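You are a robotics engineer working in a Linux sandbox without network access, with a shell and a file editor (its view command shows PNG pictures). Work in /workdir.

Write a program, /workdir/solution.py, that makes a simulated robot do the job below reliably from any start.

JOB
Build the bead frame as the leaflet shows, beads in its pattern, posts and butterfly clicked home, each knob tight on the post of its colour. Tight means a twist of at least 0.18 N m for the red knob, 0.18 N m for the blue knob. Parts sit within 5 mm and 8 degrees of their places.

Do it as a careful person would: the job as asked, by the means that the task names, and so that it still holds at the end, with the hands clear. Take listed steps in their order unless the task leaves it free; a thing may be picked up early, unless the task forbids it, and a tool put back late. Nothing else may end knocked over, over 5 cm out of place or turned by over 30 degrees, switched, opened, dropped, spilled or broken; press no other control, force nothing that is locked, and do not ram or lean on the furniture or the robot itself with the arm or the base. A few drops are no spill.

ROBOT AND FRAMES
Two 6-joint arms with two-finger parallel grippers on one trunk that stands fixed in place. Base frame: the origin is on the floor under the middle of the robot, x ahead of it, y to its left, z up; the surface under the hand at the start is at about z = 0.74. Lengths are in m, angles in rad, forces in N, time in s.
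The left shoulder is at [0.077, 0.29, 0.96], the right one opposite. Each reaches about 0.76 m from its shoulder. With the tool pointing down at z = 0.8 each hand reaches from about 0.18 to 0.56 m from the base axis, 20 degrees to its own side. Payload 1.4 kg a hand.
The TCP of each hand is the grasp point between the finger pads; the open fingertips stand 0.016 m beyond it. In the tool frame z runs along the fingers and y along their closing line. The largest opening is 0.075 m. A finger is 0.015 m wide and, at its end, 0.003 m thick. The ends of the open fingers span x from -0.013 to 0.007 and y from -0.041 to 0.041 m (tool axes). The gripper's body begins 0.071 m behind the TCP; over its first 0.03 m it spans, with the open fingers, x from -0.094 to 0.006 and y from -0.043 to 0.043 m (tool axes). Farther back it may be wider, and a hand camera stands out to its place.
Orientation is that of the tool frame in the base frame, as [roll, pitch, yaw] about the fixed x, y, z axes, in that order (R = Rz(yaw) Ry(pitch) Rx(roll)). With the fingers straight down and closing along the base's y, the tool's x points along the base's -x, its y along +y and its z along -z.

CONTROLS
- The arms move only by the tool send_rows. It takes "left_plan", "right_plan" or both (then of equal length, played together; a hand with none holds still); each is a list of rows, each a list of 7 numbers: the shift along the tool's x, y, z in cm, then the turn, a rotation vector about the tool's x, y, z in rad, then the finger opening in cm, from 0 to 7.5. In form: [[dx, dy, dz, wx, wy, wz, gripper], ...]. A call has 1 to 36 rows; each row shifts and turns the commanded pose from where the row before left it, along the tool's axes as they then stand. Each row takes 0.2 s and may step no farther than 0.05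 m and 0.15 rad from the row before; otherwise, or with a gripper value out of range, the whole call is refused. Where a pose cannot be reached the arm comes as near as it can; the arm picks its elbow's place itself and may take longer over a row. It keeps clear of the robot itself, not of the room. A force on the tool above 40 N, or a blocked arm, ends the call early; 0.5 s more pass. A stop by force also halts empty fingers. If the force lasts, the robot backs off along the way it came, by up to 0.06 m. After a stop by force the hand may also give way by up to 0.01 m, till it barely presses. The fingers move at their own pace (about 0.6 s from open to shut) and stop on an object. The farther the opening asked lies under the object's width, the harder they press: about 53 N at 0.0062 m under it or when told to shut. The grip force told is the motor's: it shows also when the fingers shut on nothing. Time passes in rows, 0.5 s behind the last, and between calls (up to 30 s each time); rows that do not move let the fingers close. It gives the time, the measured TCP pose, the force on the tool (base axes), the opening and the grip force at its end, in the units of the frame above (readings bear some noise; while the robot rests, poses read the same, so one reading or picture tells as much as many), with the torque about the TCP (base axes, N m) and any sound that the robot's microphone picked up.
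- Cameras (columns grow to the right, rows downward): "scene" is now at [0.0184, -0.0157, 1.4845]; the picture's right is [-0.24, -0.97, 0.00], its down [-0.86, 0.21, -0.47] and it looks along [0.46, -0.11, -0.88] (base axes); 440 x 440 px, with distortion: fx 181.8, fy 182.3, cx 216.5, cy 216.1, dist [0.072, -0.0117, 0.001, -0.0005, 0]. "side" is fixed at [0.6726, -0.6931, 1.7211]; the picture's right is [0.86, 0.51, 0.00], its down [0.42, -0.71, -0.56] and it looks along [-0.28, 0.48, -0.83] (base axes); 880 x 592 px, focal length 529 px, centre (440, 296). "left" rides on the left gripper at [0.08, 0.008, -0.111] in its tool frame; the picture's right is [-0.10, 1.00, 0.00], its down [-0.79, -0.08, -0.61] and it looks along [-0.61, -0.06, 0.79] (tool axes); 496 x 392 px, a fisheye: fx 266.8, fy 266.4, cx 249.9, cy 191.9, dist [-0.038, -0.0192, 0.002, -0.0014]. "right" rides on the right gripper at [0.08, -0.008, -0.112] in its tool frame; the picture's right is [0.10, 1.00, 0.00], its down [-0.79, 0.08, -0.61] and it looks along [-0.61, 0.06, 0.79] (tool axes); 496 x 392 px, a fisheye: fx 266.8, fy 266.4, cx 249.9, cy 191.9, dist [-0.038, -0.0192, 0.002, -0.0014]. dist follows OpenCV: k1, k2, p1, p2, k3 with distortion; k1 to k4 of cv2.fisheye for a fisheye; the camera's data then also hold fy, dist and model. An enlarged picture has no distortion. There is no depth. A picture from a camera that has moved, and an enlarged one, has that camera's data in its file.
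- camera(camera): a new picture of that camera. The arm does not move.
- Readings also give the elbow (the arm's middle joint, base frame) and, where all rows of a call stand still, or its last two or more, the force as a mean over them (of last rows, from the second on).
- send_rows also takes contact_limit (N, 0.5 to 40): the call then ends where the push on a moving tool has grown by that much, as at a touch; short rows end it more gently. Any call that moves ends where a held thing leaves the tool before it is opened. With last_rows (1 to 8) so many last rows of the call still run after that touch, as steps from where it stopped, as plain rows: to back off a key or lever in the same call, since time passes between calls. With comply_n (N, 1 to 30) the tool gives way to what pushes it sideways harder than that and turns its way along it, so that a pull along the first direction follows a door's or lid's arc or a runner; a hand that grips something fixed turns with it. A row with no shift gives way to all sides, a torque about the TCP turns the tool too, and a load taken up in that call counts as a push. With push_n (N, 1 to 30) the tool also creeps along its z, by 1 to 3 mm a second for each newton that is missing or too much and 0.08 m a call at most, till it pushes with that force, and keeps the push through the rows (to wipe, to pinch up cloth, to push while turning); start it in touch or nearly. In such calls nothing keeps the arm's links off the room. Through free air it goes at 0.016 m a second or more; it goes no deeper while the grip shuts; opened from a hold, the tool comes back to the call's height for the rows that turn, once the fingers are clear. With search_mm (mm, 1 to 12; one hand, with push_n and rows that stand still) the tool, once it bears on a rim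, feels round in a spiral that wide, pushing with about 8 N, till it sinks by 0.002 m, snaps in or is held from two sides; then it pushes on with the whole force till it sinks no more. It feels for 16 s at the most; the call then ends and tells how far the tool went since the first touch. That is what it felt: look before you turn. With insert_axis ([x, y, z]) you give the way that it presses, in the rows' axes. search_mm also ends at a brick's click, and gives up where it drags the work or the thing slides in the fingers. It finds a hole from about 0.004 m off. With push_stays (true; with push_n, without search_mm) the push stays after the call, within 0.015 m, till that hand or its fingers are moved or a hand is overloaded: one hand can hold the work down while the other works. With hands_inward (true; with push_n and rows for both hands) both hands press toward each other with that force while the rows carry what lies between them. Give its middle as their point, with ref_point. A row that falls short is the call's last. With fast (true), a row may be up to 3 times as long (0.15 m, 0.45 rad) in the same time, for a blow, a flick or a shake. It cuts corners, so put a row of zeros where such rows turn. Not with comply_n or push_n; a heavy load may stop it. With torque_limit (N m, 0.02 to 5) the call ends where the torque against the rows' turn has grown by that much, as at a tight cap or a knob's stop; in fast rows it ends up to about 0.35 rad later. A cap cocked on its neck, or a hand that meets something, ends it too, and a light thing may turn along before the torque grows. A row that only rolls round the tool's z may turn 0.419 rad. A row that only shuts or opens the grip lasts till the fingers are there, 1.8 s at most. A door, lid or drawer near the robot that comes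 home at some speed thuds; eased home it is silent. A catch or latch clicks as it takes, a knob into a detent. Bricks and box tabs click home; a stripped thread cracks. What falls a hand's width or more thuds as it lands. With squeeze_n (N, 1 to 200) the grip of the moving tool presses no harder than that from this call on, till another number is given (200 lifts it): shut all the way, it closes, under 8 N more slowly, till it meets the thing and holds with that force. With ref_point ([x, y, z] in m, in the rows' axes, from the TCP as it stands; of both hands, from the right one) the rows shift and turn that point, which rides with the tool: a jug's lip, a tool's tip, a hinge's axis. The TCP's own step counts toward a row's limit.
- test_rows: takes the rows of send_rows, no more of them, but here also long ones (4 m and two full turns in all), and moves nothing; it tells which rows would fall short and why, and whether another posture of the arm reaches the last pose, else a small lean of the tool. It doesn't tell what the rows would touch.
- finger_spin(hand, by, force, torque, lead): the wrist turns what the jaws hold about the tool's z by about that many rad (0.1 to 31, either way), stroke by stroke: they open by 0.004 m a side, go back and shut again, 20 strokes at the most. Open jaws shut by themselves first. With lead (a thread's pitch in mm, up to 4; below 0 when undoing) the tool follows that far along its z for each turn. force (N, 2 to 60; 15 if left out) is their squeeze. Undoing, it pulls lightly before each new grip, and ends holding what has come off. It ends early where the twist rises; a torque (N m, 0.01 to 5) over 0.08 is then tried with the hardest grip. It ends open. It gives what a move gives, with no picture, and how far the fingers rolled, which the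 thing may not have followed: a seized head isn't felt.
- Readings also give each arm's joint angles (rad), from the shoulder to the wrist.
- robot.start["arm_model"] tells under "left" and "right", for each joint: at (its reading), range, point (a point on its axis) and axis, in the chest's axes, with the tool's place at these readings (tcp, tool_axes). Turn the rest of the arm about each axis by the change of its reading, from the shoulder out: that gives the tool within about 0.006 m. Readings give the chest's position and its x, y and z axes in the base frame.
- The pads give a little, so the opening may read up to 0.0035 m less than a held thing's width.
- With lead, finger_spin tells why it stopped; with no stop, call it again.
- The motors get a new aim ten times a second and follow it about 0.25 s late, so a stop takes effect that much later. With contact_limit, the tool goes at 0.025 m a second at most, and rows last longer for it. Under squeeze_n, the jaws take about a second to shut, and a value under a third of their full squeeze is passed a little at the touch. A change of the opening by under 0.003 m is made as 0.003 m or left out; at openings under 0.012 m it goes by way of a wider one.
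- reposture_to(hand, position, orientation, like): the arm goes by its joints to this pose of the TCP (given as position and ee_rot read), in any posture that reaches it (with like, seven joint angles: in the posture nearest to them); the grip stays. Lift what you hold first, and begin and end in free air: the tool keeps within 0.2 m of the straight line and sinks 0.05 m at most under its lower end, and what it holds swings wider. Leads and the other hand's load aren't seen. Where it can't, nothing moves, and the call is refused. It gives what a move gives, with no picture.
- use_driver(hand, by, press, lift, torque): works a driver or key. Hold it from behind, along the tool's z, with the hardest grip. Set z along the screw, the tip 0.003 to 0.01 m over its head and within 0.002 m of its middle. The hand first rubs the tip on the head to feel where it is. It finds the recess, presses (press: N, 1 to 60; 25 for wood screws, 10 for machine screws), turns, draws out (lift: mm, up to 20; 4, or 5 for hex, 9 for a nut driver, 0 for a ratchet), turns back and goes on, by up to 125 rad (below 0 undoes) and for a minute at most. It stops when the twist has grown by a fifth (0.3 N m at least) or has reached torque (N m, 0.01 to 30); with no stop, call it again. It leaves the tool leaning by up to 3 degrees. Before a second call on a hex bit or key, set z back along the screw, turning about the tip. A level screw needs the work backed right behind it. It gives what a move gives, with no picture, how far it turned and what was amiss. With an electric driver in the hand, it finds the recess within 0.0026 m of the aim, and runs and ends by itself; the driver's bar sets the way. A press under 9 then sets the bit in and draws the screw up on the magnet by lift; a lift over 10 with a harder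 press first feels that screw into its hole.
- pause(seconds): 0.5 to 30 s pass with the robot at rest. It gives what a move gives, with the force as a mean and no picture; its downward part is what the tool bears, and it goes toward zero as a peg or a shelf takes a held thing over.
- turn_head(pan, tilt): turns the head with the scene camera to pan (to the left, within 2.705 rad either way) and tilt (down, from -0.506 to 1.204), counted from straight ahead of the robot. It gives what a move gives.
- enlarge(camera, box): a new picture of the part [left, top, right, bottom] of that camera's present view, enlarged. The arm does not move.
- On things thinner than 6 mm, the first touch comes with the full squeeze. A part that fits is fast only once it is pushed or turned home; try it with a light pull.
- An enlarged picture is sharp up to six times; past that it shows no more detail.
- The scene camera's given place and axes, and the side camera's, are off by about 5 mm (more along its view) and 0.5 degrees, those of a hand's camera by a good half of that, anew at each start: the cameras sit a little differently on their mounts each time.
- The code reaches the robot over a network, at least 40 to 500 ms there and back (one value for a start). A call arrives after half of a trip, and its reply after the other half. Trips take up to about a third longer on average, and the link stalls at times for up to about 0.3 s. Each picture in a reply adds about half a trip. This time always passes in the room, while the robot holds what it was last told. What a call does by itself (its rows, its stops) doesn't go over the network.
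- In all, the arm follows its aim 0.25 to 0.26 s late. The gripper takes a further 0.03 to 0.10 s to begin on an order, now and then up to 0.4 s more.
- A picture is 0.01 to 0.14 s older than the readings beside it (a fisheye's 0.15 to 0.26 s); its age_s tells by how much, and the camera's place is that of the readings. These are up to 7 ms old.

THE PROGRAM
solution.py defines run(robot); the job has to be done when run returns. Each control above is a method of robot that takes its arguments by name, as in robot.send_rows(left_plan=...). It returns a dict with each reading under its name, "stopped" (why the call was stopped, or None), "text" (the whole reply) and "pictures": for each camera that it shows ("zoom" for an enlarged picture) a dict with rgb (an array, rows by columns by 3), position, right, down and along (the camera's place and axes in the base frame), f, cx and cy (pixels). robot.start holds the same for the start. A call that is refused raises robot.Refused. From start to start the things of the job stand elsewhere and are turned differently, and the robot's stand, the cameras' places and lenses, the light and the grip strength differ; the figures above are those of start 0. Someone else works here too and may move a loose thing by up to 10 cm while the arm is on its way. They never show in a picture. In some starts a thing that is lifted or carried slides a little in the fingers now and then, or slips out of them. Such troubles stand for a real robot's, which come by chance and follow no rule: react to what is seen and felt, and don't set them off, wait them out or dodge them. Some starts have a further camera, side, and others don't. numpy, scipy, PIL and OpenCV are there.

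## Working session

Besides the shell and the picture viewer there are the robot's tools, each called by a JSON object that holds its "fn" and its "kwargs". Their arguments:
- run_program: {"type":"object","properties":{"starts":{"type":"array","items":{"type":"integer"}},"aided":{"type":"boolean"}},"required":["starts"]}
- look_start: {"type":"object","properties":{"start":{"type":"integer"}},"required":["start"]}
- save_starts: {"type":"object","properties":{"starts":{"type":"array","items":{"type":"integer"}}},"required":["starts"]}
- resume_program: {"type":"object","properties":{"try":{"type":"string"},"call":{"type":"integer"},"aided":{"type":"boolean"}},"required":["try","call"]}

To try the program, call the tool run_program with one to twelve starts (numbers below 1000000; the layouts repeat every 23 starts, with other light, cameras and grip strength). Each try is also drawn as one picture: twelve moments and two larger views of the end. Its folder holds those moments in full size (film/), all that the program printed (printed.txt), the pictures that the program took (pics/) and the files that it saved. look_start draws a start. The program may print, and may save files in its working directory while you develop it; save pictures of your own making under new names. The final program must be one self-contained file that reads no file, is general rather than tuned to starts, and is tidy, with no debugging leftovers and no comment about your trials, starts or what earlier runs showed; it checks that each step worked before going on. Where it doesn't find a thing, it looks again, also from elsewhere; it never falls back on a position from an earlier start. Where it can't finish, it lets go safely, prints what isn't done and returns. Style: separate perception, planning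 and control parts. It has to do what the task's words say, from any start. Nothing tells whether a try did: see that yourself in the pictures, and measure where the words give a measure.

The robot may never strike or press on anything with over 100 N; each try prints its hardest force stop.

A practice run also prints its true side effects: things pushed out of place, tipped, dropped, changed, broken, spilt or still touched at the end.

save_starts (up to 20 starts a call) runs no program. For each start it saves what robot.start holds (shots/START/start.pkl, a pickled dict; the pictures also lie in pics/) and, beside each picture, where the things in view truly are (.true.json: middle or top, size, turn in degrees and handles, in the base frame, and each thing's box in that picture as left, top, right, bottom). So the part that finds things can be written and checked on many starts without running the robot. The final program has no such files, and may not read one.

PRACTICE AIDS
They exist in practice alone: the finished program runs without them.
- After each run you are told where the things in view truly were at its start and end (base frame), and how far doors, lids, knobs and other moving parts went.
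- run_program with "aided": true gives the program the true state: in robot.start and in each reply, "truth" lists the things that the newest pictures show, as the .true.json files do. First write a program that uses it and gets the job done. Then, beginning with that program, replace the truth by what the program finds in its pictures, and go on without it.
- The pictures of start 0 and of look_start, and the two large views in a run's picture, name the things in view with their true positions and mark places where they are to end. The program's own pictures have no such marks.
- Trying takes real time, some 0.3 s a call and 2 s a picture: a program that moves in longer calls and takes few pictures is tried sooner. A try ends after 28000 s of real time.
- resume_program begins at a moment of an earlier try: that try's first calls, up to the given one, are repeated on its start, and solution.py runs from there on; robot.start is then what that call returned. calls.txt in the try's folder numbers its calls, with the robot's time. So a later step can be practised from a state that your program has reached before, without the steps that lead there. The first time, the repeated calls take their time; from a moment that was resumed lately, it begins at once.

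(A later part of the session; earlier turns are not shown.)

```bash
cd /workdir; cat > survey.py <<'EOF'
import json,glob,pickle,numpy as np
for s in range(23):
    d=pickle.load(open(f'shots/{s}/start.pkl','rb'))
    th={}
    for f in glob.glob(f'shots/{s}/pics/*.true.json'):
        for t in json.load(open(f))['things']:
            th[(t['name'],tuple(t['centre']))]=t
    print('==',s,list(d['pictures'].keys()),d['left_position'],d['right_position'],d['head pan, tilt'], d['chest position'])
    out={}
    for (n,c),t in sorted(th.items()):
        out.setdefault(n,[]).append((c[0],c[1],int(t['yaw'])) )
    for n,v in out.items():
        t=[t for (nn,c),t in th.items() if nn==n][0]
        print('   ',n,v,t['size'],t['foot_top_z'])
EOF
python3 survey.py | cut -c1-200 | head -150
```

```text
== 0 ['scene', 'right', 'left', 'side'] [0.3108, 0.1197, 0.9733] [0.275, -0.1895, 1.029] [-0.237, 1.077] [-0.0, 0.0, 0.96]
    ball bead [(0.288, -0.102, -140), (0.399, 0.05, -10), (0.624, 0.166, -168)] [0.043, 0.043, 0.035] [0.74, 0.775]
    cube bead [(0.289, 0.246, -87), (0.319, 0.364, 53), (0.502, 0.268, -24)] [0.035, 0.035, 0.035] [0.74, 0.775]
    drum bead [(0.228, 0.032, 132), (0.369, 0.294, 169), (0.478, 0.343, -124)] [0.042, 0.042, 0.035] [0.74, 0.775]
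    frame base [(0.468, -0.183, -91)] [0.34, 0.15, 0.044] [0.74, 0.784]
    red knob [(0.352, -0.306, 63)] [0.035, 0.035, 0.021] [0.74, 0.761]
    red post [(0.524, -0.452, -101)] [0.026, 0.026, 0.189] [0.749, 0.938]
    top rail [(0.247, -0.426, -82)] [0.316, 0.04, 0.028] [0.74, 0.768]
    wooden rod [(0.531, 0.051, 177), (0.534, 0.116, 177), (0.537, 0.181, 177)] [0.01, 0.01, 0.162] [0.746, 0.908]
== 1 ['scene', 'right', 'left', 'side'] [0.2454, 0.4794, 0.9733] [0.267, -0.0644, 0.9736] [0.01, 0.951] [-0.0001, -0.0001, 0.9599]
    ball bead [(0.316, 0.402, 58), (0.501, 0.338, -65), (0.511, 0.15, 37)] [0.043, 0.043, 0.035] [0.74, 0.775]
    cube bead [(0.307, 0.143, -140), (0.309, 0.036, 39), (0.327, 0.259, -159)] [0.035, 0.035, 0.035] [0.74, 0.775]
    drum bead [(0.333, -0.132, 73), (0.405, 0.326, 107), (0.758, 0.271, 165)] [0.042, 0.042, 0.035] [0.74, 0.775]
    frame base [(0.53, -0.114, 82)] [0.34, 0.15, 0.044] [0.74, 0.784]
    red knob [(0.375, -0.223, -75)] [0.035, 0.035, 0.021] [0.74, 0.761]
    red post [(0.638, -0.368, -108)] [0.026, 0.026, 0.189] [0.749, 0.938]
    top rail [(0.368, -0.516, 78)] [0.316, 0.04, 0.028] [0.74, 0.768]
    wooden rod [(0.591, 0.268, -176), (0.595, 0.203, -176), (0.599, 0.138, -176)] [0.01, 0.01, 0.162] [0.746, 0.908]
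== 2 ['scene', 'right', 'left', 'side'] [0.3004, 0.3968, 1.0058] [0.2054, -0.5166, 0.9732] [-0.321, 1.15] [0.0002, -0.0002, 0.9601]
    ball bead [(0.241, -0.101, -122), (0.323, -0.059, -130), (0.425, 0.229, -168)] [0.043, 0.043, 0.035] [0.74, 0.775]
    cube bead [(0.254, 0.199, -141), (0.43, 0.056, -93), (0.563, 0.207, 59)] [0.035, 0.035, 0.035] [0.74, 0.775]
    drum bead [(0.317, 0.091, -46), (0.343, 0.193, -90), (0.421, 0.116, 86)] [0.042, 0.042, 0.035] [0.74, 0.775]
    frame base [(0.397, -0.229, -3)] [0.34, 0.15, 0.044] [0.74, 0.784]
    red knob [(0.48, -0.386, 78)] [0.035, 0.035, 0.021] [0.74, 0.761]
    red post [(0.429, -0.578, -75)] [0.026, 0.026, 0.189] [0.749, 0.938]
    top rail [(0.288, -0.575, -73)] [0.316, 0.04, 0.028] [0.74, 0.768]
    wooden rod [(0.515, 0.044, -170), (0.526, -0.02, -170), (0.537, -0.084, -170)] [0.01, 0.01, 0.162] [0.746, 0.908]
== 3 ['scene', 'right', 'left', 'side'] [0.234, 0.4892, 0.974] [0.2697, -0.0437, 0.9739] [0.044, 1.023] [-0.0002, -0.0, 0.9601]
    ball bead [(0.326, 0.005, -149), (0.435, 0.389, 85), (0.451, 0.473, 8)] [0.043, 0.043, 0.035] [0.74, 0.775]
    cube bead [(0.3, -0.088, -104), (0.351, 0.266, 168), (0.52, 0.416, 6)] [0.035, 0.035, 0.035] [0.74, 0.775]
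    drum bead [(0.298, 0.173, -86), (0.379, 0.497, -129), (0.414, 0.302, -174)] [0.042, 0.042, 0.035] [0.74, 0.775]
    frame base [(0.488, -0.017, 98)] [0.34, 0.15, 0.044] [0.74, 0.784]
    red knob [(0.267, -0.169, 67)] [0.035, 0.035, 0.021] [0.74, 0.761]
    red post [(0.555, -0.284, -106)] [0.026, 0.026, 0.189] [0.749, 0.938]
    top rail [(0.345, -0.296, -91)] [0.316, 0.04, 0.028] [0.74, 0.768]
    wooden rod [(0.668, 0.381, -153), (0.697, 0.324, -153), (0.727, 0.266, -153)] [0.01, 0.01, 0.162] [0.746, 0.908]
== 4 ['scene', 'right', 'left', 'side'] [0.3381, 0.2026, 0.974] [0.2752, -0.4415, 0.9718] [-0.072, 1.129] [0.0, -0.0, 0.9599]
    ball bead [(0.277, 0.05, -77), (0.311, 0.293, -34), (0.399, 0.215, -15)] [0.043, 0.043, 0.035] [0.74, 0.775]
    cube bead [(0.285, 0.115, 180), (0.305, -0.021, 146), (0.415, 0.307, -39)] [0.035, 0.035, 0.035] [0.74, 0.775]
    drum bead [(0.447, 0.442, -147), (0.547, 0.484, 35), (0.757, 0.368, -14)] [0.042, 0.042, 0.035] [0.74, 0.775]
    frame base [(0.51, -0.037, 104)] [0.34, 0.15, 0.044] [0.74, 0.784]
    red knob [(0.465, -0.509, -15)] [0.035, 0.035, 0.021] [0.74, 0.761]
    red post [(0.55, -0.282, -83)] [0.026, 0.026, 0.189] [0.749, 0.938]
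    top rail [(0.35, -0.389, 91)] [0.316, 0.04, 0.028] [0.74, 0.768]
    wooden rod [(0.529, 0.209, 174), (0.537, 0.274, 174), (0.544, 0.338, 174)] [0.01, 0.01, 0.162] [0.746, 0.908]
== 5 ['scene', 'right', 'left', 'side'] [0.3139, 0.1145, 0.9729] [0.244, -0.4843, 0.9725] [-0.01, 0.976] [0.0002, -0.0001, 0.9601]
    ball bead [(0.3, -0.244, 114), (0.366, 0.024, -60), (0.441, 0.234, 67)] [0.043, 0.043, 0.035] [0.74, 0.775]
    cube bead [(0.336, 0.268, -137), (0.386, 0.092, -115), (0.62, -0.172, 94)] [0.035, 0.035, 0.035] [0.74, 0.775]
    drum bead [(0.331, 0.351, -168), (0.374, -0.051, -147), (0.613, 0.233, 16)] [0.042, 0.042, 0.035] [0.74, 0.775]
    frame base [(0.5, -0.155, -90)] [0.34, 0.15, 0.044] [0.74, 0.784]
    red knob [(0.701, -0.45, 111)] [0.035, 0.035, 0.021] [0.74, 0.761]
    red post [(0.518, -0.455, -65)] [0.026, 0.026, 0.189] [0.749, 0.938]
    top rail [(0.426, -0.564, 86)] [0.316, 0.04, 0.028] [0.74, 0.768]
    wooden rod [(0.524, 0.215, -176), (0.528, 0.151, -176), (0.533, 0.086, -176)] [0.01, 0.01, 0.162] [0.746, 0.908]
== 6 ['scene', 'right', 'left', 'side'] [0.3311, 0.2146, 0.9953] [0.26, -0.0866, 1.012] [-0.103, 1.045] [0.0, 0.0, 0.9599]
    ball bead [(0.325, 0.043, -67), (0.43, 0.478, 12), (0.447, 0.256, 179)] [0.043, 0.043, 0.035] [0.74, 0.775]
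    cube bead [(0.284, 0.195, -62), (0.361, 0.192, 75), (0.456, 0.371, -93)] [0.035, 0.035, 0.035] [0.74, 0.775]
    drum bead [(0.326, -0.058, -54), (0.369, 0.327, -137), (0.691, 0.261, 88)] [0.042, 0.042, 0.035] [0.74, 0.775]
    frame base [(0.487, -0.041, -95)] [0.34, 0.15, 0.044] [0.74, 0.784]
    red knob [(0.468, -0.293, -156)] [0.035, 0.035, 0.021] [0.74, 0.761]
    red post [(0.649, -0.335, -103)] [0.026, 0.026, 0.189] [0.749, 0.938]
    top rail [(0.345, -0.453, 104)] [0.316, 0.04, 0.028] [0.74, 0.768]
    wooden rod [(0.563, 0.322, -176), (0.567, 0.258, -176), (0.571, 0.193, -176)] [0.01, 0.01, 0.162] [0.746, 0.908]
== 7 ['scene', 'right', 'left', 'side'] [0.2571, 0.4682, 0.9718] [0.3002, -0.1459, 0.9726] [-0.166, 0.916] [0.0001, 0.0, 0.96]
    ball bead [(0.252, -0.052, 47), (0.267, 0.226, 163), (0.298, 0.134, 110)] [0.043, 0.043, 0.035] [0.74, 0.775]
    cube bead [(0.335, -0.061, 141), (0.358, 0.362, -141), (0.676, 0.222, -49)] [0.035, 0.035, 0.035] [0.74, 0.775]
    drum bead [(0.257, 0.302, 29), (0.328, 0.019, 149), (0.575, 0.398, -57)] [0.042, 0.042, 0.035] [0.74, 0.775]
    frame base [(0.466, -0.116, -91)] [0.34, 0.15, 0.044] [0.74, 0.784]
    red knob [(0.235, -0.379, 8)] [0.035, 0.035, 0.021] [0.74, 0.761]
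    red post [(0.583, -0.384, -118)] [0.026, 0.026, 0.189] [0.749, 0.938]
    top rail [(0.318, -0.437, -97)] [0.316, 0.04, 0.028] [0.74, 0.768]
    wooden rod [(0.394, 0.119, 158), (0.418, 0.179, 158), (0.442, 0.24, 158)] [0.01, 0.01, 0.162] [0.746, 0.908]
== 8 ['scene', 'right', 'left', 'side'] [0.3149, 0.3474, 0.9716] [0.2788, -0.407, 0.9735] [-0.4, 1.091] [-0.0001, -0.0, 0.96]
    ball bead [(0.26, -0.123, -52), (0.337, 0.171, 170), (0.513, -0.278, 117)] [0.043, 0.043, 0.035] [0.74, 0.775]
    cube bead [(0.328, -0.105, 174), (0.39, -0.101, 32), (0.659, -0.036, 119)] [0.035, 0.035, 0.035] [0.74, 0.775]
    drum bead [(0.239, 0.104, -49), (0.372, 0.0, 141), (0.673, 0.053, 166)] [0.042, 0.042, 0.035] [0.74, 0.775]
    frame base [(0.299, -0.36, 93)] [0.34, 0.15, 0.044] [0.74, 0.784]
    red knob [(0.528, -0.4, 86)] [0.035, 0.035, 0.021] [0.74, 0.761]
    red post [(0.448, -0.649, -83)] [0.026, 0.026, 0.189] [0.749, 0.938]
    top rail [(0.24, -0.727, 104)] [0.316, 0.04, 0.028] [0.74, 0.768]
    wooden rod [(0.466, 0.005, -176), (0.471, -0.059, -176), (0.475, -0.124, -176)] [0.01, 0.01, 0.162] [0.746, 0.908]
== 9 ['scene', 'right', 'left', 'side'] [0.2735, 0.4481, 1.0016] [0.304, -0.1383, 1.0188] [-0.18, 1.026] [0.0, -0.0002, 0.96]
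    ball bead [(0.32, -0.087, -142), (0.4, -0.011, 23), (0.466, 0.215, 95)] [0.043, 0.043, 0.035] [0.74, 0.775]
    cube bead [(0.341, 0.242, 69), (0.451, 0.099, -60), (0.754, 0.15, 131)] [0.035, 0.035, 0.035] [0.74, 0.775]
    drum bead [(0.367, 0.099, 168), (0.382, 0.177, -179), (0.412, 0.322, -15)] [0.042, 0.042, 0.035] [0.74, 0.775]
    frame base [(0.533, -0.158, -92)] [0.34, 0.15, 0.044] [0.74, 0.784]
    red knob [(0.52, -0.394, 86)] [0.035, 0.035, 0.021] [0.74, 0.761]
    red post [(0.469, -0.461, -85)] [0.026, 0.026, 0.189] [0.749, 0.938]
    top rail [(0.351, -0.381, -100)] [0.316, 0.04, 0.028] [0.74, 0.768]
    wooden rod [(0.558, 0.078, 176), (0.562, 0.143, 176), (0.566, 0.207, 176)] [0.01, 0.01, 0.162] [0.746, 0.908]
== 10 ['scene', 'right', 'left', 'side'] [0.3057, 0.1344, 0.9726] [0.2463, -0.4753, 0.9701] [-0.222, 0.96] [-0.0001, -0.0, 0.9601]
    ball bead [(0.241, 0.111, 87), (0.346, 0.067, 172), (0.347, 0.319, -75)] [0.043, 0.043, 0.035] [0.74, 0.775]
    cube bead [(0.267, 0.006, -138), (0.327, 0.159, 106), (0.421, 0.35, -49)] [0.035, 0.035, 0.035] [0.74, 0.775]
    drum bead [(0.242, 0.2, -115), (0.252, 0.275, 118), (0.322, -0.087, -134)] [0.042, 0.042, 0.035] [0.74, 0.775]
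    frame base [(0.479, -0.146, -93)] [0.34, 0.15, 0.044] [0.74, 0.784]
    red knob [(0.574, -0.514, 59)] [0.035, 0.035, 0.021] [0.74, 0.761]
    red post [(0.481, -0.444, -91)] [0.026, 0.026, 0.189] [0.749, 0.938]
    top rail [(0.297, -0.394, -85)] [0.316, 0.04, 0.028] [0.74, 0.768]
    wooden rod [(0.451, 0.241, -171), (0.461, 0.177, -171), (0.472, 0.113, -171)] [0.01, 0.01, 0.162] [0.746, 0.908]
== 11 ['scene', 'right', 'left', 'side'] [0.2358, 0.4873, 0.9969] [0.282, -0.4342, 0.9713] [-0.175, 0.899] [-0.0001, 0.0001, 0.96]
    ball bead [(0.367, 0.057, 78), (0.44, 0.356, -124), (0.47, 0.198, -95)] [0.043, 0.043, 0.035] [0.74, 0.775]
    cube bead [(0.283, -0.106, -13), (0.371, -0.044, 162), (0.395, 0.438, 154)] [0.035, 0.035, 0.035] [0.74, 0.775]
    drum bead [(0.383, -0.149, 107), (0.394, 0.274, -32), (0.737, 0.282, -85)] [0.042, 0.042, 0.035] [0.74, 0.775]
    frame base [(0.52, -0.086, -96)] [0.34, 0.15, 0.044] [0.74, 0.784]
    red knob [(0.77, -0.416, -33)] [0.035, 0.035, 0.021] [0.74, 0.761]
    red post [(0.48, -0.4, -68)] [0.026, 0.026, 0.189] [0.749, 0.938]
    top rail [(0.34, -0.473, -69)] [0.316, 0.04, 0.028] [0.74, 0.768]
    wooden rod [(0.568, 0.173, 177), (0.571, 0.238, 177), (0.575, 0.303, 177)] [0.01, 0.01, 0.162] [0.746, 0.908]
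== 12 ['scene', 'right', 'left', 'side'] [0.3064, 0.1349, 0.9735] [0.2558, -0.4685, 0.9732] [-0.166, 0.983] [0.0, -0.0001, 0.9601]
    ball bead [(0.299, 0.271, 118), (0.482, 0.024, -126), (0.726, 0.202, 31)] [0.043, 0.043, 0.035] [0.74, 0.775]
    cube bead [(0.315, 0.092, -54), (0.41, 0.138, -124), (0.427, 0.223, 11)] [0.035, 0.035, 0.035] [0.74, 0.775]
    drum bead [(0.385, 0.295, 108), (0.408, 0.051, 156), (0.493, 0.282, -111)] [0.042, 0.042, 0.035] [0.74, 0.775]
    frame base [(0.437, -0.207, 15)] [0.34, 0.15, 0.044] [0.74, 0.784]
    red knob [(0.439, -0.535, -18)] [0.035, 0.035, 0.021] [0.74, 0.761]
    red post [(0.591, -0.386, -103)] [0.026, 0.026, 0.189] [0.749, 0.938]
    top rail [(0.364, -0.551, -89)] [0.316, 0.04, 0.028] [0.74, 0.768]
    wooden rod [(0.58, 0.055, 180), (0.58, 0.12, 180), (0.58, 0.185, 180)] [0.01, 0.01, 0.162] [0.746, 0.908]
== 13 ['scene', 'right', 'left', 'side'] [0.2749, 0.4444, 0.9718] [0.3058, -0.1344, 0.9727] [-0.073, 0.984] [0.0, 0.0001, 0.9602]
    ball bead [(0.387, -0.065, 73), (0.467, 0.262, 96), (0.523, 0.109, -71)] [0.043, 0.043, 0.035] [0.74, 0.775]
    cube bead [(0.335, 0.349, 37), (0.389, 0.264, 87), (0.449, 0.373, 119)] [0.035, 0.035, 0.035] [0.74, 0.775]
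    drum bead [(0.309, -0.071, 22), (0.342, 0.089, -144), (0.463, 0.195, -158)] [0.042, 0.042, 0.035] [0.74, 0.775]
    frame base [(0.521, -0.108, -90)] [0.34, 0.15, 0.044] [0.74, 0.784]
    red knob [(0.277, -0.3, 25)] [0.035, 0.035, 0.021] [0.74, 0.761]
    red post [(0.589, -0.373, -91)] [0.026, 0.026, 0.189] [0.749, 0.938]
    top rail [(0.363, -0.33, -83)] [0.316, 0.04, 0.028] [0.74, 0.768]
    wooden rod [(0.641, 0.274, -160), (0.664, 0.213, -160), (0.686, 0.152, -160)] [0.01, 0.01, 0.162] [0.746, 0.908]
== 14 ['scene', 'right', 'left', 'side'] [0.3462, 0.19, 0.9729] [0.266, -0.4511, 0.994] [-0.11, 0.909] [-0.0, 0.0002, 0.96]
    ball bead [(0.311, 0.016, 135), (0.335, -0.125, 6), (0.401, 0.14, -167)] [0.043, 0.043, 0.035] [0.74, 0.775]
    cube bead [(0.313, 0.305, -34), (0.41, -0.098, -89), (0.464, 0.315, 134)] [0.035, 0.035, 0.035] [0.74, 0.775]
    drum bead [(0.331, 0.169, 173), (0.421, 0.208, -81), (0.421, 0.397, -72)] [0.042, 0.042, 0.035] [0.74, 0.775]
    frame base [(0.533, -0.077, -90)] [0.34, 0.15, 0.044] [0.74, 0.784]
    red knob [(0.43, -0.351, 76)] [0.035, 0.035, 0.021] [0.74, 0.761]
    red post [(0.522, -0.32, -85)] [0.026, 0.026, 0.189] [0.749, 0.938]
    top rail [(0.317, -0.339, 101)] [0.316, 0.04, 0.028] [0.74, 0.768]
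    wooden rod [(0.573, 0.182, 165), (0.589, 0.245, 165), (0.606, 0.308, 165)] [0.01, 0.01, 0.162] [0.746, 0.908]
== 15 ['scene', 'right', 'left', 'side'] [0.2604, 0.4636, 0.974] [0.3003, -0.1443, 0.974] [-0.049, 1.012] [-0.0001, -0.0, 0.96]
    ball bead [(0.299, -0.141, -154), (0.324, -0.059, 122), (0.47, 0.188, 16)] [0.043, 0.043, 0.035] [0.74, 0.775]
    cube bead [(0.301, 0.251, -139), (0.347, 0.05, -146), (0.508, 0.451, 29)] [0.035, 0.035, 0.035] [0.74, 0.775]
    drum bead [(0.335, 0.391, -103), (0.377, 0.14, -17), (0.421, 0.331, -60)] [0.042, 0.042, 0.035] [0.74, 0.775]
    frame base [(0.47, -0.078, 89)] [0.34, 0.15, 0.044] [0.74, 0.784]
    red knob [(0.482, -0.404, -30)] [0.035, 0.035, 0.021] [0.74, 0.761]
    red post [(0.576, -0.333, -93)] [0.026, 0.026, 0.189] [0.749, 0.938]
    top rail [(0.339, -0.35, -93)] [0.316, 0.04, 0.028] [0.74, 0.768]
    wooden rod [(0.553, 0.23, 175), (0.558, 0.295, 175), (0.564, 0.359, 175)] [0.01, 0.01, 0.162] [0.746, 0.908]
== 16 ['scene', 'right', 'left', 'side'] [0.2522, 0.4693, 0.9932] [0.2661, -0.4521, 0.9716] [-0.141, 1.101] [0.0001, -0.0002, 0.96]
    ball bead [(0.312, 0.383, 15), (0.358, 0.122, 154), (0.381, -0.043, -124)] [0.043, 0.043, 0.035] [0.74, 0.775]
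    cube bead [(0.3, -0.08, 113), (0.479, 0.436, -129), (0.546, 0.296, -76)] [0.035, 0.035, 0.035] [0.74, 0.775]
    drum bead [(0.305, 0.009, 164), (0.394, 0.324, -62), (0.537, 0.195, 123)] [0.042, 0.042, 0.035] [0.74, 0.775]
    frame base [(0.512, -0.074, -89)] [0.34, 0.15, 0.044] [0.74, 0.784]
    red knob [(0.299, -0.15, -140)] [0.035, 0.035, 0.021] [0.74, 0.761]
```

```bash
cd /workdir; python3 -c "
from PIL import Image
ims=[Image.open(f'shots/{s}/pics/000_scene.png').convert('RGB') for s in range(12)]
W=Image.new('RGB',(440*4,440*3))
for i,im in enumerate(ims): W.paste(im,((i%4)*440,(i//4)*440))
W.save('/tmp/m1.png')
ims=[Image.open(f'shots/{s}/pics/000_scene.png').convert('RGB') for s in range(12,23)]
W=Image.new('RGB',(440*4,440*3))
for i,im in enumerate(ims): W.paste(im,((i%4)*440,(i//4)*440))
W.save('/tmp/m2.png')
"
```

```text
(no output)
```

View /tmp/m1.png

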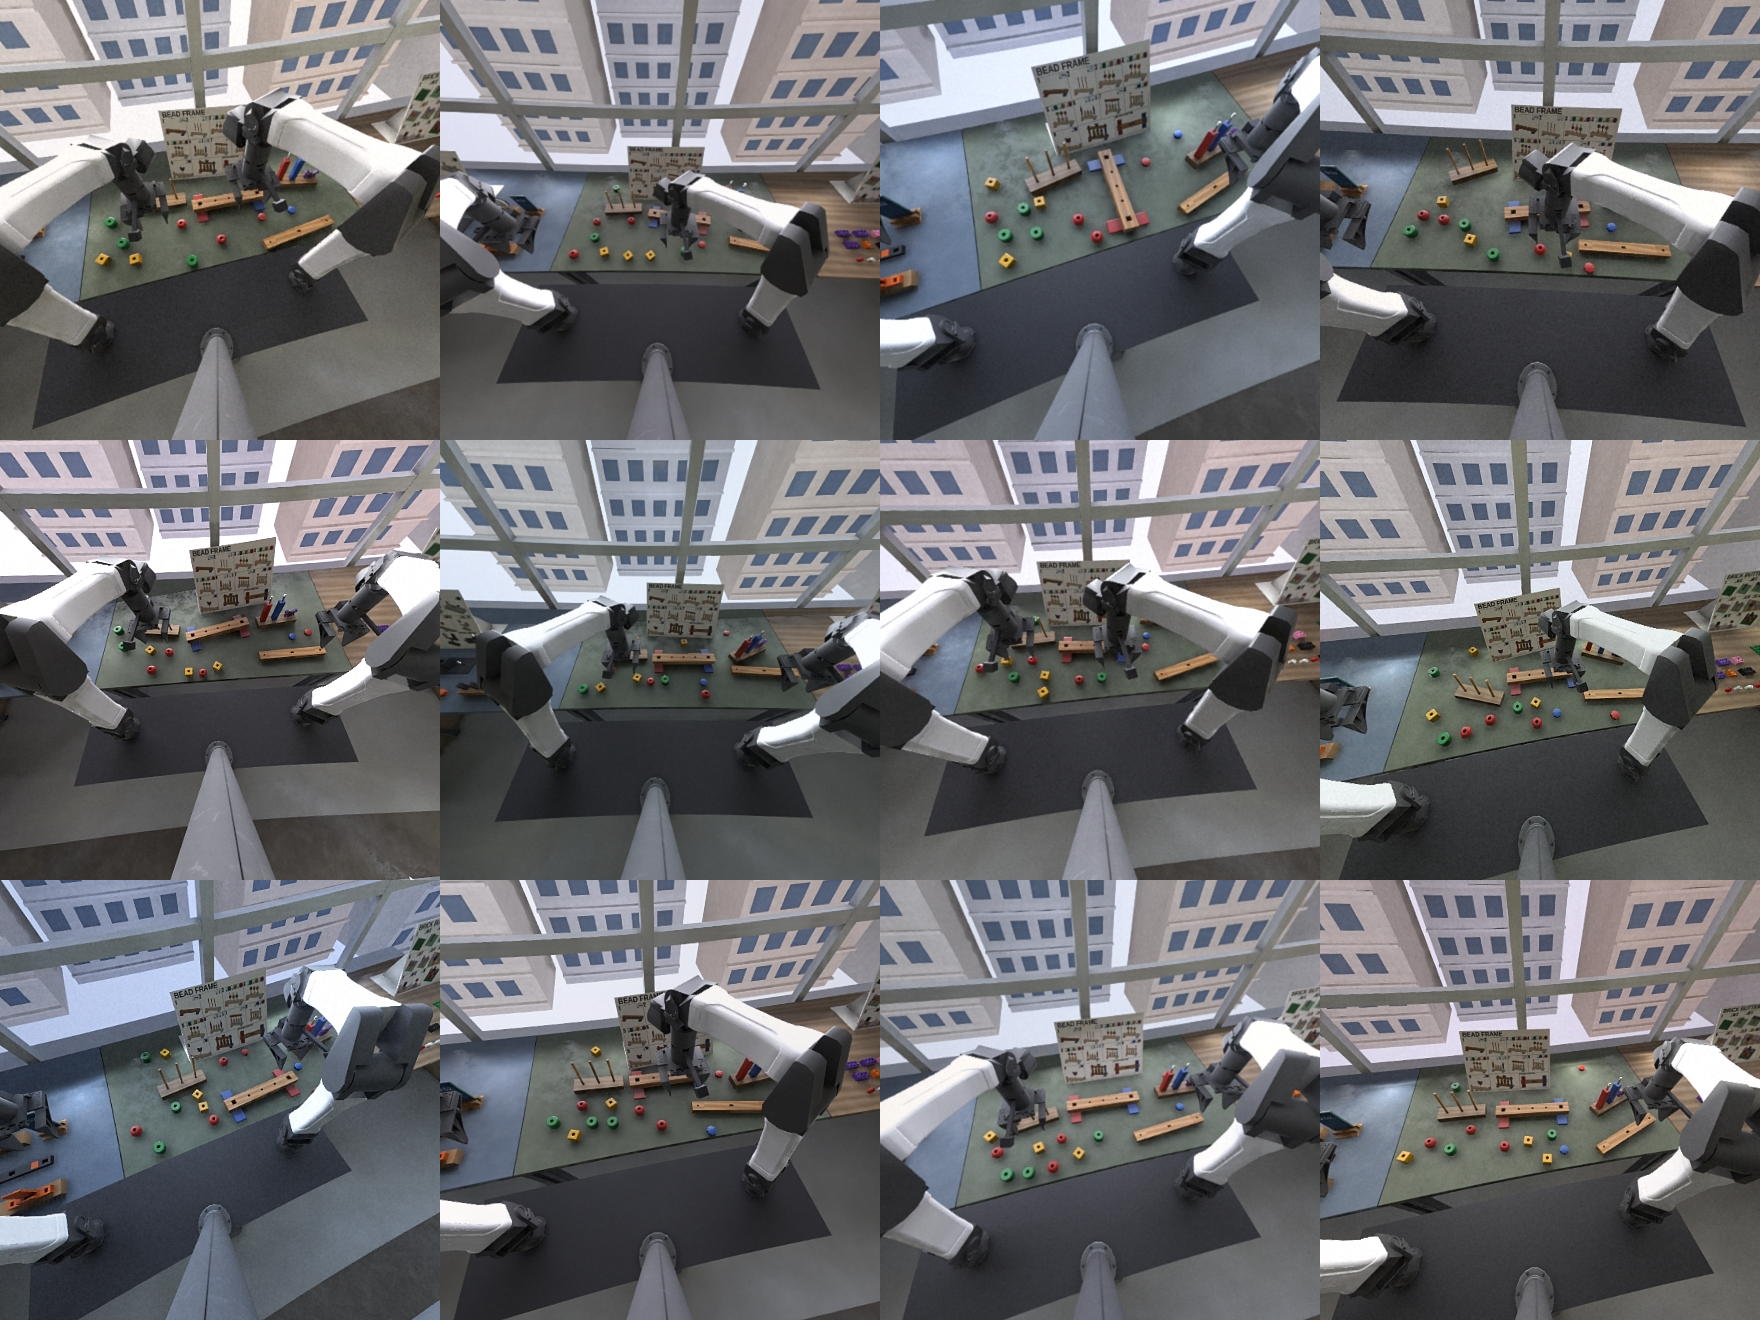

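```bash
cd /workdir; python3 survey.py | tail -n +150 | grep -v "bead" | cut -c1-130 | sed 's/\[0\.[0-9]*, 0\.[0-9]*, 0\.[0-9]*\] \[0.74.*//' ; cat > solution.py <<'EOF'
import numpy as np
from scipy.spatial.transform import Rotation as Rot
def goto(robot, r, tg):
    plans={}
    n=1
    for h,p in tg.items():
        d=np.array(p)-np.array(r[h+'_position'])
        n=max(n,int(np.ceil(np.linalg.norm(d)/0.04)))
    for h,p in tg.items():
        R=Rot.from_euler('xyz',r[h+'_ee_rot']).as_matrix()
        d=R.T@(np.array(p)-np.array(r[h+'_position']))
        plans[h+'_plan']=[list(d/n*100)+[0,0,0,7.5]]*n
    return robot.send_rows(**plans)
def run(robot):
    s = robot.start
    r = goto(robot, s, {'right':[0.25,-0.5,1.0],'left':[0.25,0.5,1.0]})
    print(r['text'], r['pictures'].keys())
    r = robot.camera(camera='scene')
    print(r['text'])
    r = robot.enlarge(camera='scene', box=[150,95,270,195])
    print(r['text'])
    print({a:(b if a!='rgb' else b.shape) for a,b in r['pictures']['zoom'].items()})
    r = robot.enlarge(camera='scene', box=[155,100,215,160])
    print({a:(b if a!='rgb' else b.shape) for a,b in r['pictures']['zoom'].items()})
    r = robot.enlarge(camera='scene', box=[205,100,265,160])
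    r = robot.enlarge(camera='scene', box=[155,140,215,200])
    r = robot.enlarge(camera='scene', box=[205,140,265,200])
    r = robot.enlarge(camera='scene', box=[80,150,340,300])
    print({a:(b if a!='rgb' else b.shape) for a,b in r['pictures']['zoom'].items()})
    r = robot.enlarge(camera='side', box=[330,400,490,570])
    print({a:(b if a!='rgb' else b.shape) for a,b in r['pictures']['zoom'].items()})
    r = robot.enlarge(camera='side', box=[260,260,560,470])
    r = robot.enlarge(camera='right', box=[150,100,350,250])
    print({a:(b if a!='rgb' else b.shape) for a,b in r['pictures']['zoom'].items()})
EOF
```

```text
    red knob [(0.299, -0.15, -140)] 
    red post [(0.451, -0.384, -86)] 
    top rail [(0.313, -0.419, 105)] 
    wooden rod [(0.639, 0.3, -166), (0.655, 0.237, -166), (0.671, 0.174, -166)] 
== 17 ['scene', 'right', 'left', 'side'] [0.266, 0.4542, 1.0274] [0.2564, -0.4705, 0.994] [-0.019, 1.035] [-0.0001, 0.0, 0.9599]
    frame base [(0.502, -0.17, -91)] 
    red knob [(0.613, -0.161, 91)] 
    red post [(0.539, -0.413, -116)] 
    top rail [(0.336, -0.488, -71)] 
    wooden rod [(0.584, 0.064, 180), (0.584, 0.129, 180), (0.584, 0.194, 180)] 
== 18 ['scene', 'right', 'left', 'side'] [0.3536, 0.2608, 0.9725] [0.2712, -0.041, 0.9725] [-0.063, 1.049] [0.0001, -0.0, 0.9598]
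    frame base [(0.489, -0.011, -94)] 
    red knob [(0.369, 0.022, 90)] 
    red post [(0.531, -0.302, -62)] 
    top rail [(0.326, -0.399, -81)] 
    wooden rod [(0.501, 0.393, -174), (0.508, 0.329, -174), (0.516, 0.264, -174)] 
== 19 ['scene', 'right', 'left', 'side'] [0.2421, 0.4818, 0.9726] [0.2771, -0.44, 0.9713] [0.021, 1.201] [0.0001, 0.0001, 0.9601]
    frame base [(0.535, -0.038, -95)] 
    red knob [(0.296, -0.049, 148)] 
    red post [(0.539, -0.363, -110)] 
    top rail [(0.375, -0.219, -94)] 
    wooden rod [(0.554, 0.206, 173), (0.561, 0.271, 173), (0.569, 0.335, 173)] 
== 20 ['scene', 'right', 'left', 'side'] [0.2215, 0.5011, 0.9728] [0.2709, -0.0432, 0.9727] [-0.007, 0.965] [0.0001, -0.0, 0.9601]
    frame base [(0.5, -0.005, -90)] 
    red knob [(0.523, -0.234, 168)] 
    red post [(0.662, -0.277, -94)] 
    top rail [(0.313, -0.279, -81)] 
    wooden rod [(0.588, 0.282, 171), (0.597, 0.346, 171), (0.607, 0.411, 171)] 
== 21 ['scene', 'right', 'left', 'side'] [0.307, 0.1328, 0.9738] [0.3149, -0.11, 0.9739] [-0.161, 1.0] [0.0, -0.0, 0.9599]
    frame base [(0.528, -0.144, 99)] 
    red knob [(0.299, -0.176, -35)] 
    red post [(0.6, -0.418, -102)] 
    top rail [(0.364, -0.429, 89)] 
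    wooden rod [(0.567, 0.1, 176), (0.571, 0.165, 176), (0.575, 0.23, 176)] 
== 22 ['scene', 'right', 'left', 'side'] [0.2832, 0.4277, 1.0059] [0.3181, -0.2339, 1.0231] [-0.182, 0.883] [0.0001, -0.0001, 0.96
    frame base [(0.509, -0.142, -78)] 
    red knob [(0.54, -0.476, -166)] 
    red post [(0.608, -0.423, -90)] 
    top rail [(0.322, -0.334, -105)] 
    wooden rod [(0.58, 0.105, 180), (0.58, 0.17, 180), (0.58, 0.235, 180)] 
```

{"fn": "run_program", "kwargs": {"starts": [0], "aided": true}}

```text
start 0: the program ran to its end; ended at 7 s after 11 calls; force stops 0; side effects: none; picture: runs/005_start0/film.png
truly, at the start (base frame, m): frame base middle [0.468, -0.183, 0.762], turned -91.0 degrees; wooden rod middle [0.537, 0.181, 0.827], turned 177.0 degrees; wooden rod middle [0.534, 0.116, 0.827], turned 177.0 degrees; wooden rod middle [0.531, 0.051, 0.827], turned 177.0 degrees; ball bead middle [0.288, -0.102, 0.757], turned -140.0 degrees; ball bead middle [0.399, 0.05, 0.757], turned -10.0 degrees; ball bead middle [0.624, 0.166, 0.757], turned -168.0 degrees; cube bead middle [0.289, 0.246, 0.757], turned -87.0 degrees; cube bead middle [0.319, 0.364, 0.757], turned 53.0 degrees; cube bead middle [0.502, 0.268, 0.757], turned -24.0 degrees; drum bead middle [0.478, 0.343, 0.757], turned -124.0 degrees; drum bead middle [0.228, 0.032, 0.757], turned 132.0 degrees; drum bead middle [0.369, 0.294, 0.757], turned 169.0 degrees; top rail middle [0.247, -0.426, 0.754], turned -82.0 degrees; red post middle [0.524, -0.452, 0.843], turned -101.0 degrees; red knob middle [0.352, -0.306, 0.75], turned 63.0 degrees
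truly, at the end (base frame, m): frame base middle [0.468, -0.183, 0.762], turned -91.0 degrees; wooden rod middle [0.537, 0.181, 0.827], turned 177.0 degrees; wooden rod middle [0.534, 0.116, 0.827], turned 177.0 degrees; wooden rod middle [0.531, 0.051, 0.827], turned 177.0 degrees; ball bead middle [0.288, -0.102, 0.757], turned -140.0 degrees; ball bead middle [0.399, 0.05, 0.757], turned -10.0 degrees; ball bead middle [0.624, 0.166, 0.757], turned -168.0 degrees; cube bead middle [0.289, 0.246, 0.757], turned -87.0 degrees; cube bead middle [0.319, 0.364, 0.757], turned 53.0 degrees; cube bead middle [0.502, 0.268, 0.757], turned -24.0 degrees; drum bead middle [0.478, 0.343, 0.757], turned -124.0 degrees; drum bead middle [0.228, 0.032, 0.757], turned 132.0 degrees; drum bead middle [0.369, 0.294, 0.757], turned 169.0 degrees; top rail middle [0.247, -0.426, 0.754], turned -82.0 degrees; red post middle [0.524, -0.452, 0.843], turned -101.0 degrees; red knob middle [0.352, -0.306, 0.75], turned 63.0 degrees
t: 2.7
left_position: [0.2506, 0.4996, 0.9995]
left_ee_rot: [3.138, -0.007, 3.14]
left_ft_force: [-3.8, -3.5, -2.6]
left_moment: [0.07, -0.04, 0.07]
left_width: 0.075
left_finger_force: 0.2
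left_joint angles: [-0.702, 0.141, 0.0, 1.599, 1.405, 1.578, -0.703]
left_elbow: [0.1041, 0.337, 1.2211]
right_position: [0.2486, -0.5001, 0.9993]
right_ee_rot: [3.14, -0.005, 3.138]
right_ft_force: [-4.0, 4.0, -3.0]
right_moment: [-0.03, 0.03, -0.06]
right_width: 0.075
right_finger_force: 0.0
right_joint angles: [-0.71, 0.14, 0.0, 1.6, 1.407, 1.573, -0.707]
right_elbow: [0.1032, -0.337, 1.2208]
left joints allow a turn about the tool's z of: [1.222, -2.967]
right joints allow a turn about the tool's z of: [2.967, -1.222]
chest position: [-0.0, 0.0, 0.96]
chest axes: [[1.0, 0.0, 0.0], [0.0, 1.0, 0.0], [0.0, 0.0, 1.0]]
head pan, tilt: [-0.237, 1.077] dict_keys([])
taken
3.70 times; it has an f, cx and cy of its own
{'position': array([ 0.0185, -0.0157,  1.4845]), 'right': array([-0.2357, -0.9718,  0.    ]), 'down': array([-0.8556,  0.2075, -0.4742]), 'along': array([ 0.4608, -0.1118, -0.8804]), 'f': 672.2, 'cx': 243.3, 'cy': 476.0, 'age_s': 0.117, 'rgb': (440, 440, 3)}
{'position': array([ 0.0185, -0.0157,  1.4845]), 'right': array([-0.2357, -0.9718,  0.    ]), 'down': array([-0.8556,  0.2075, -0.4742]), 'along': array([ 0.4608, -0.1118, -0.8804]), 'f': 1351.3, 'cx': 450.7, 'cy': 845.5, 'age_s': 0.095, 'rgb': (440, 440, 3)}
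{'position': array([ 0.0185, -0.0157,  1.4845]), 'right': array([-0.2357, -0.9718,  0.    ]), 'down': array([-0.8556,  0.2075, -0.4742]), 'along': array([ 0.4608, -0.1118, -0.8804]), 'f': 317.6, 'cx': 230.0, 'cy': 205.1, 'age_s': 0.105, 'rgb': (440, 440, 3)}
{'position': array([ 0.6726, -0.6931,  1.7211]), 'right': array([0.8598, 0.5107, 0.    ]), 'down': array([ 0.4244, -0.7144, -0.5563]), 'along': array([-0.2841,  0.4783, -0.831 ]), 'f': 1842.0, 'cx': 544.5, 'cy': -362.2, 'age_s': 0.104, 'rgb': (592, 880, 3)}
{'position': array([ 0.1695, -0.5082,  1.1116]), 'right': array([-0.0943,  0.9956,  0.0019]), 'down': array([0.7897, 0.0737, 0.6089]), 'along': array([ 0.6061,  0.059 , -0.7932]), 'f': 595.4, 'cx': 247.5, 'cy': 292.0, 'age_s': 0.184, 'rgb': (496, 496, 3)}
```

```bash
cd /workdir; ls runs/005_start0 runs/005_start0/*/; cat runs/005_start0/calls.txt; python3 -c "
from PIL import Image
import glob
fs=sorted(glob.glob('runs/005_start0/pics/*zoom*.png'))
print(fs)
W=Image.new('RGB',(1760,1760))
for i,f in enumerate(fs[1:5]): W.paste(Image.open(f).resize((880,880),Image.LANCZOS),((i%2)*880,(i//2)*880))
W.save('/tmp/m1.png')
"
```

```text
runs/005_start0:
calls.txt
film
film.png
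pics
printed.txt
solution.py

runs/005_start0/film/:
00_0s.png
01_0s.png
02_0s.png
03_3s.png
04_3s.png
05_3s.png
06_3s.png
07_3s.png
08_3s.png
09_7s.png
10_7s.png
11_7s.png

runs/005_start0/pics/:
000_left.json
000_left.png
000_right.json
000_right.png
000_scene.json
000_scene.png
000_side.json
000_side.png
002_scene.json
002_scene.png
003_zoom.json
003_zoom.png
004_zoom.json
004_zoom.png
005_zoom.json
005_zoom.png
006_zoom.json
006_zoom.png
007_zoom.json
007_zoom.png
008_zoom.json
008_zoom.png
009_zoom.json
009_zoom.png
010_zoom.json
010_zoom.png
011_zoom.json
011_zoom.png
1 2.7 s send_rows
2 3.0 s camera
3 3.3 s enlarge
4 3.6 s enlarge
5 4.0 s enlarge
6 4.3 s enlarge
7 4.7 s enlarge
8 5.1 s enlarge
9 5.4 s enlarge
10 5.8 s enlarge
11 6.3 s enlarge
['runs/005_start0/pics/003_zoom.png', 'runs/005_start0/pics/004_zoom.png', 'runs/005_start0/pics/005_zoom.png', 'runs/005_start0/pics/006_zoom.png', 'runs/005_start0/pics/007_zoom.png', 'runs/005_start0/pics/008_zoom.png', 'runs/005_start0/pics/009_zoom.png', 'runs/005_start0/pics/010_zoom.png', 'runs/005_start0/pics/011_zoom.png']
```

View /tmp/m1.png

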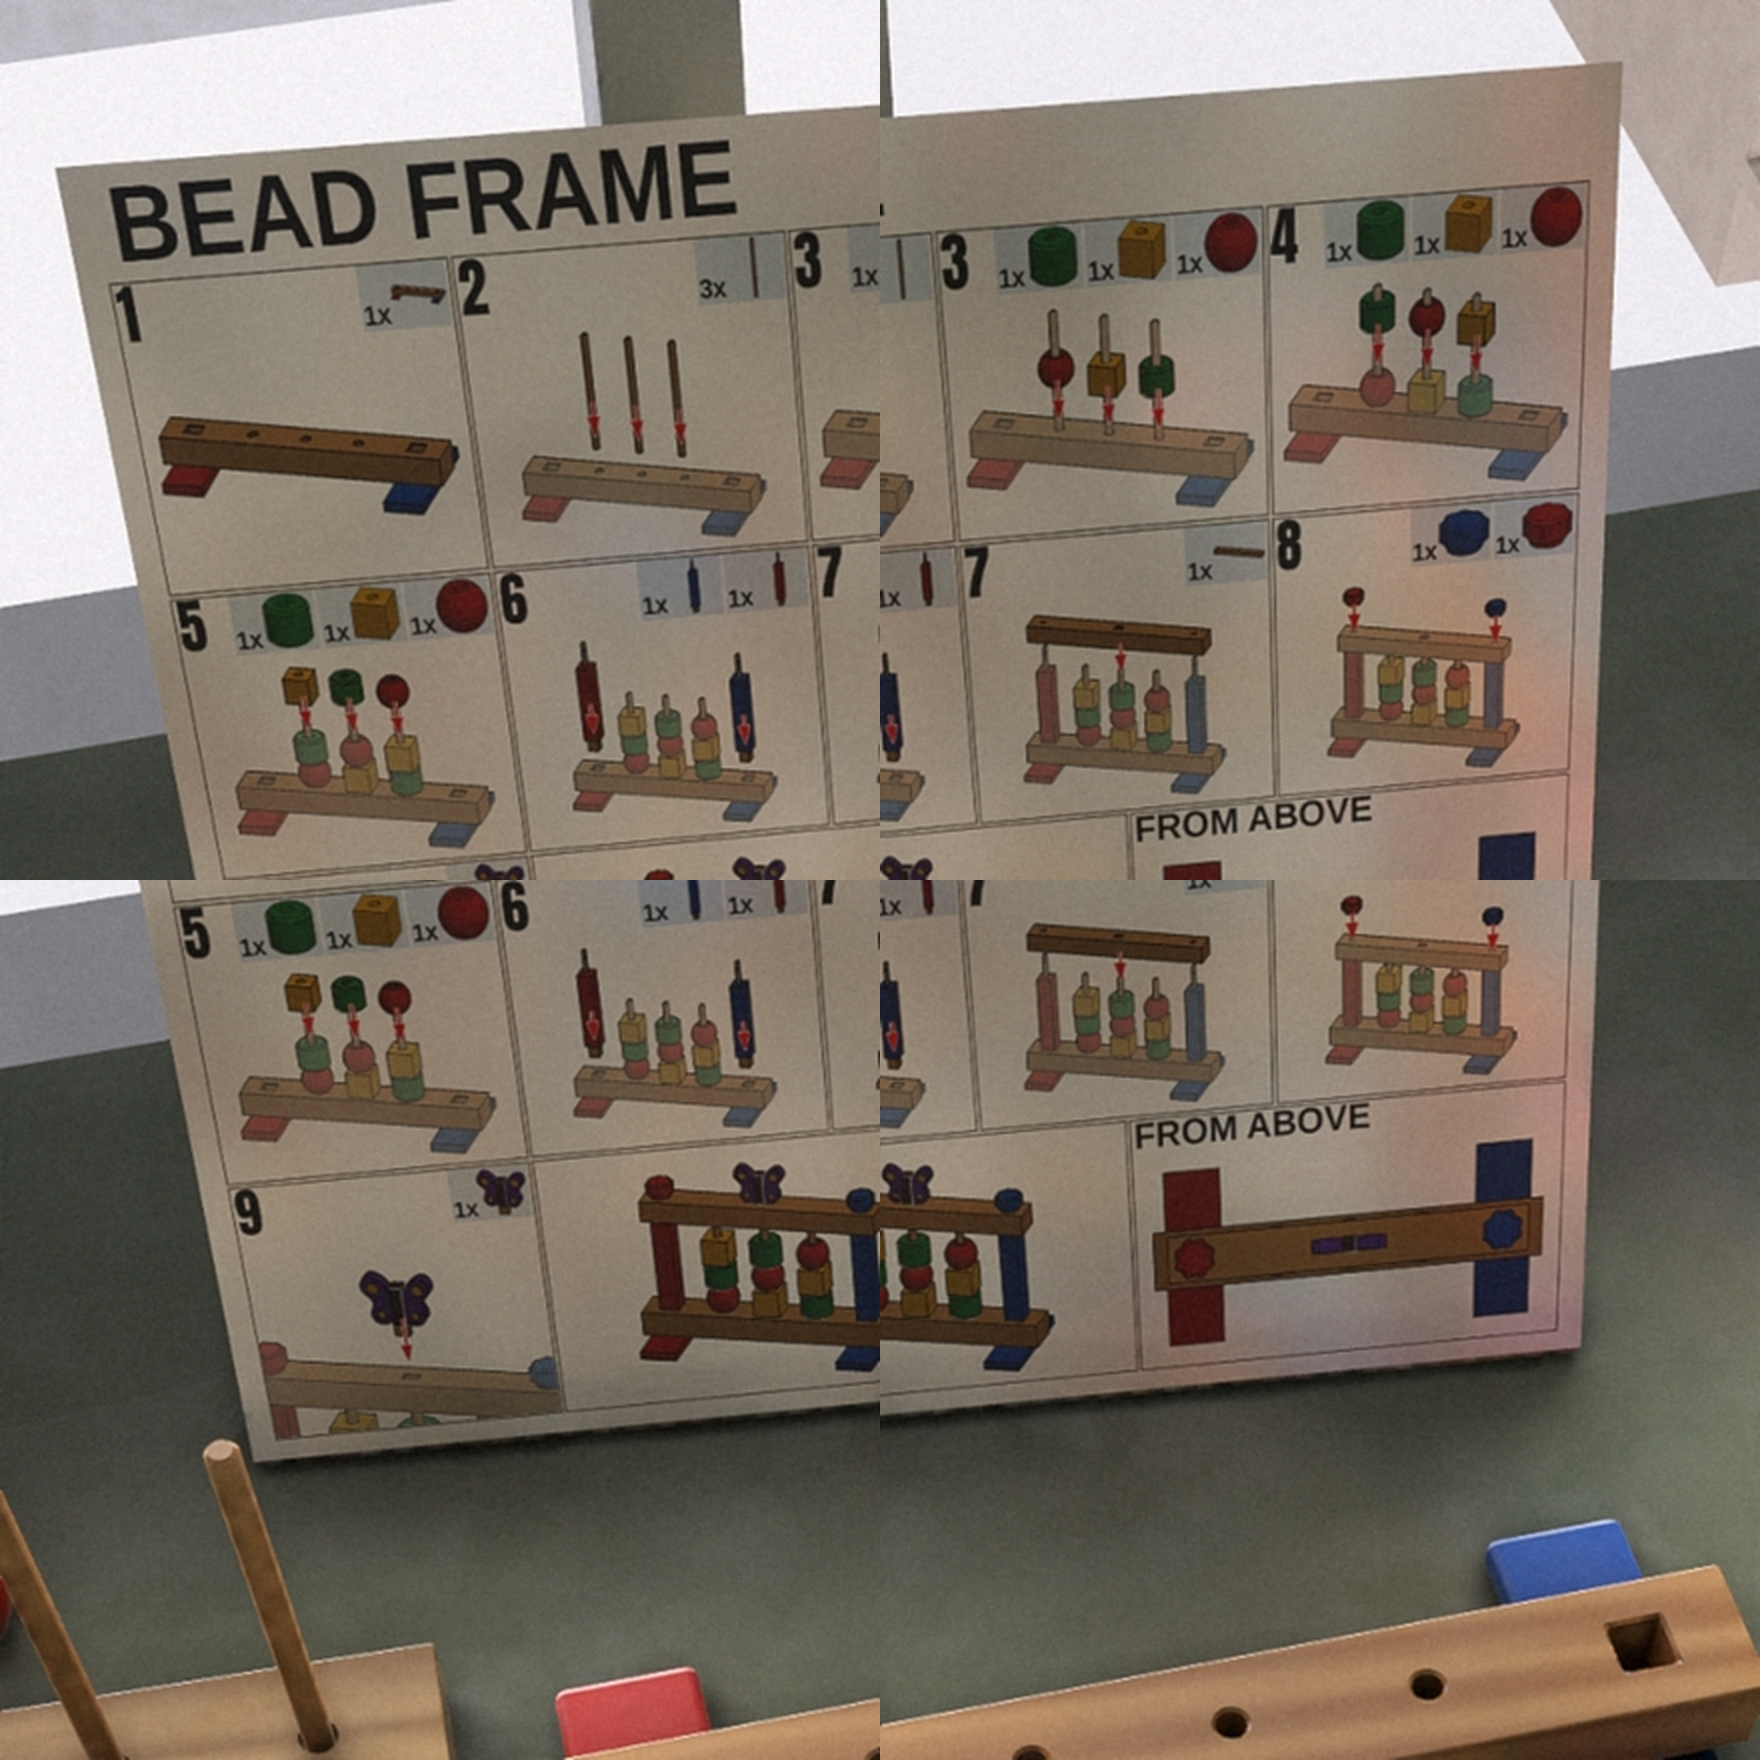

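```bash
cd /workdir; python3 -c "
from PIL import Image
W=Image.new('RGB',(1500,592))
W.paste(Image.open('runs/005_start0/pics/009_zoom.png').crop((130,0,750,592)),(0,0))
W.paste(Image.open('runs/005_start0/pics/010_zoom.png'),(620,0))
W.save('/tmp/m1.png')
"
```

```text
(no output)
```

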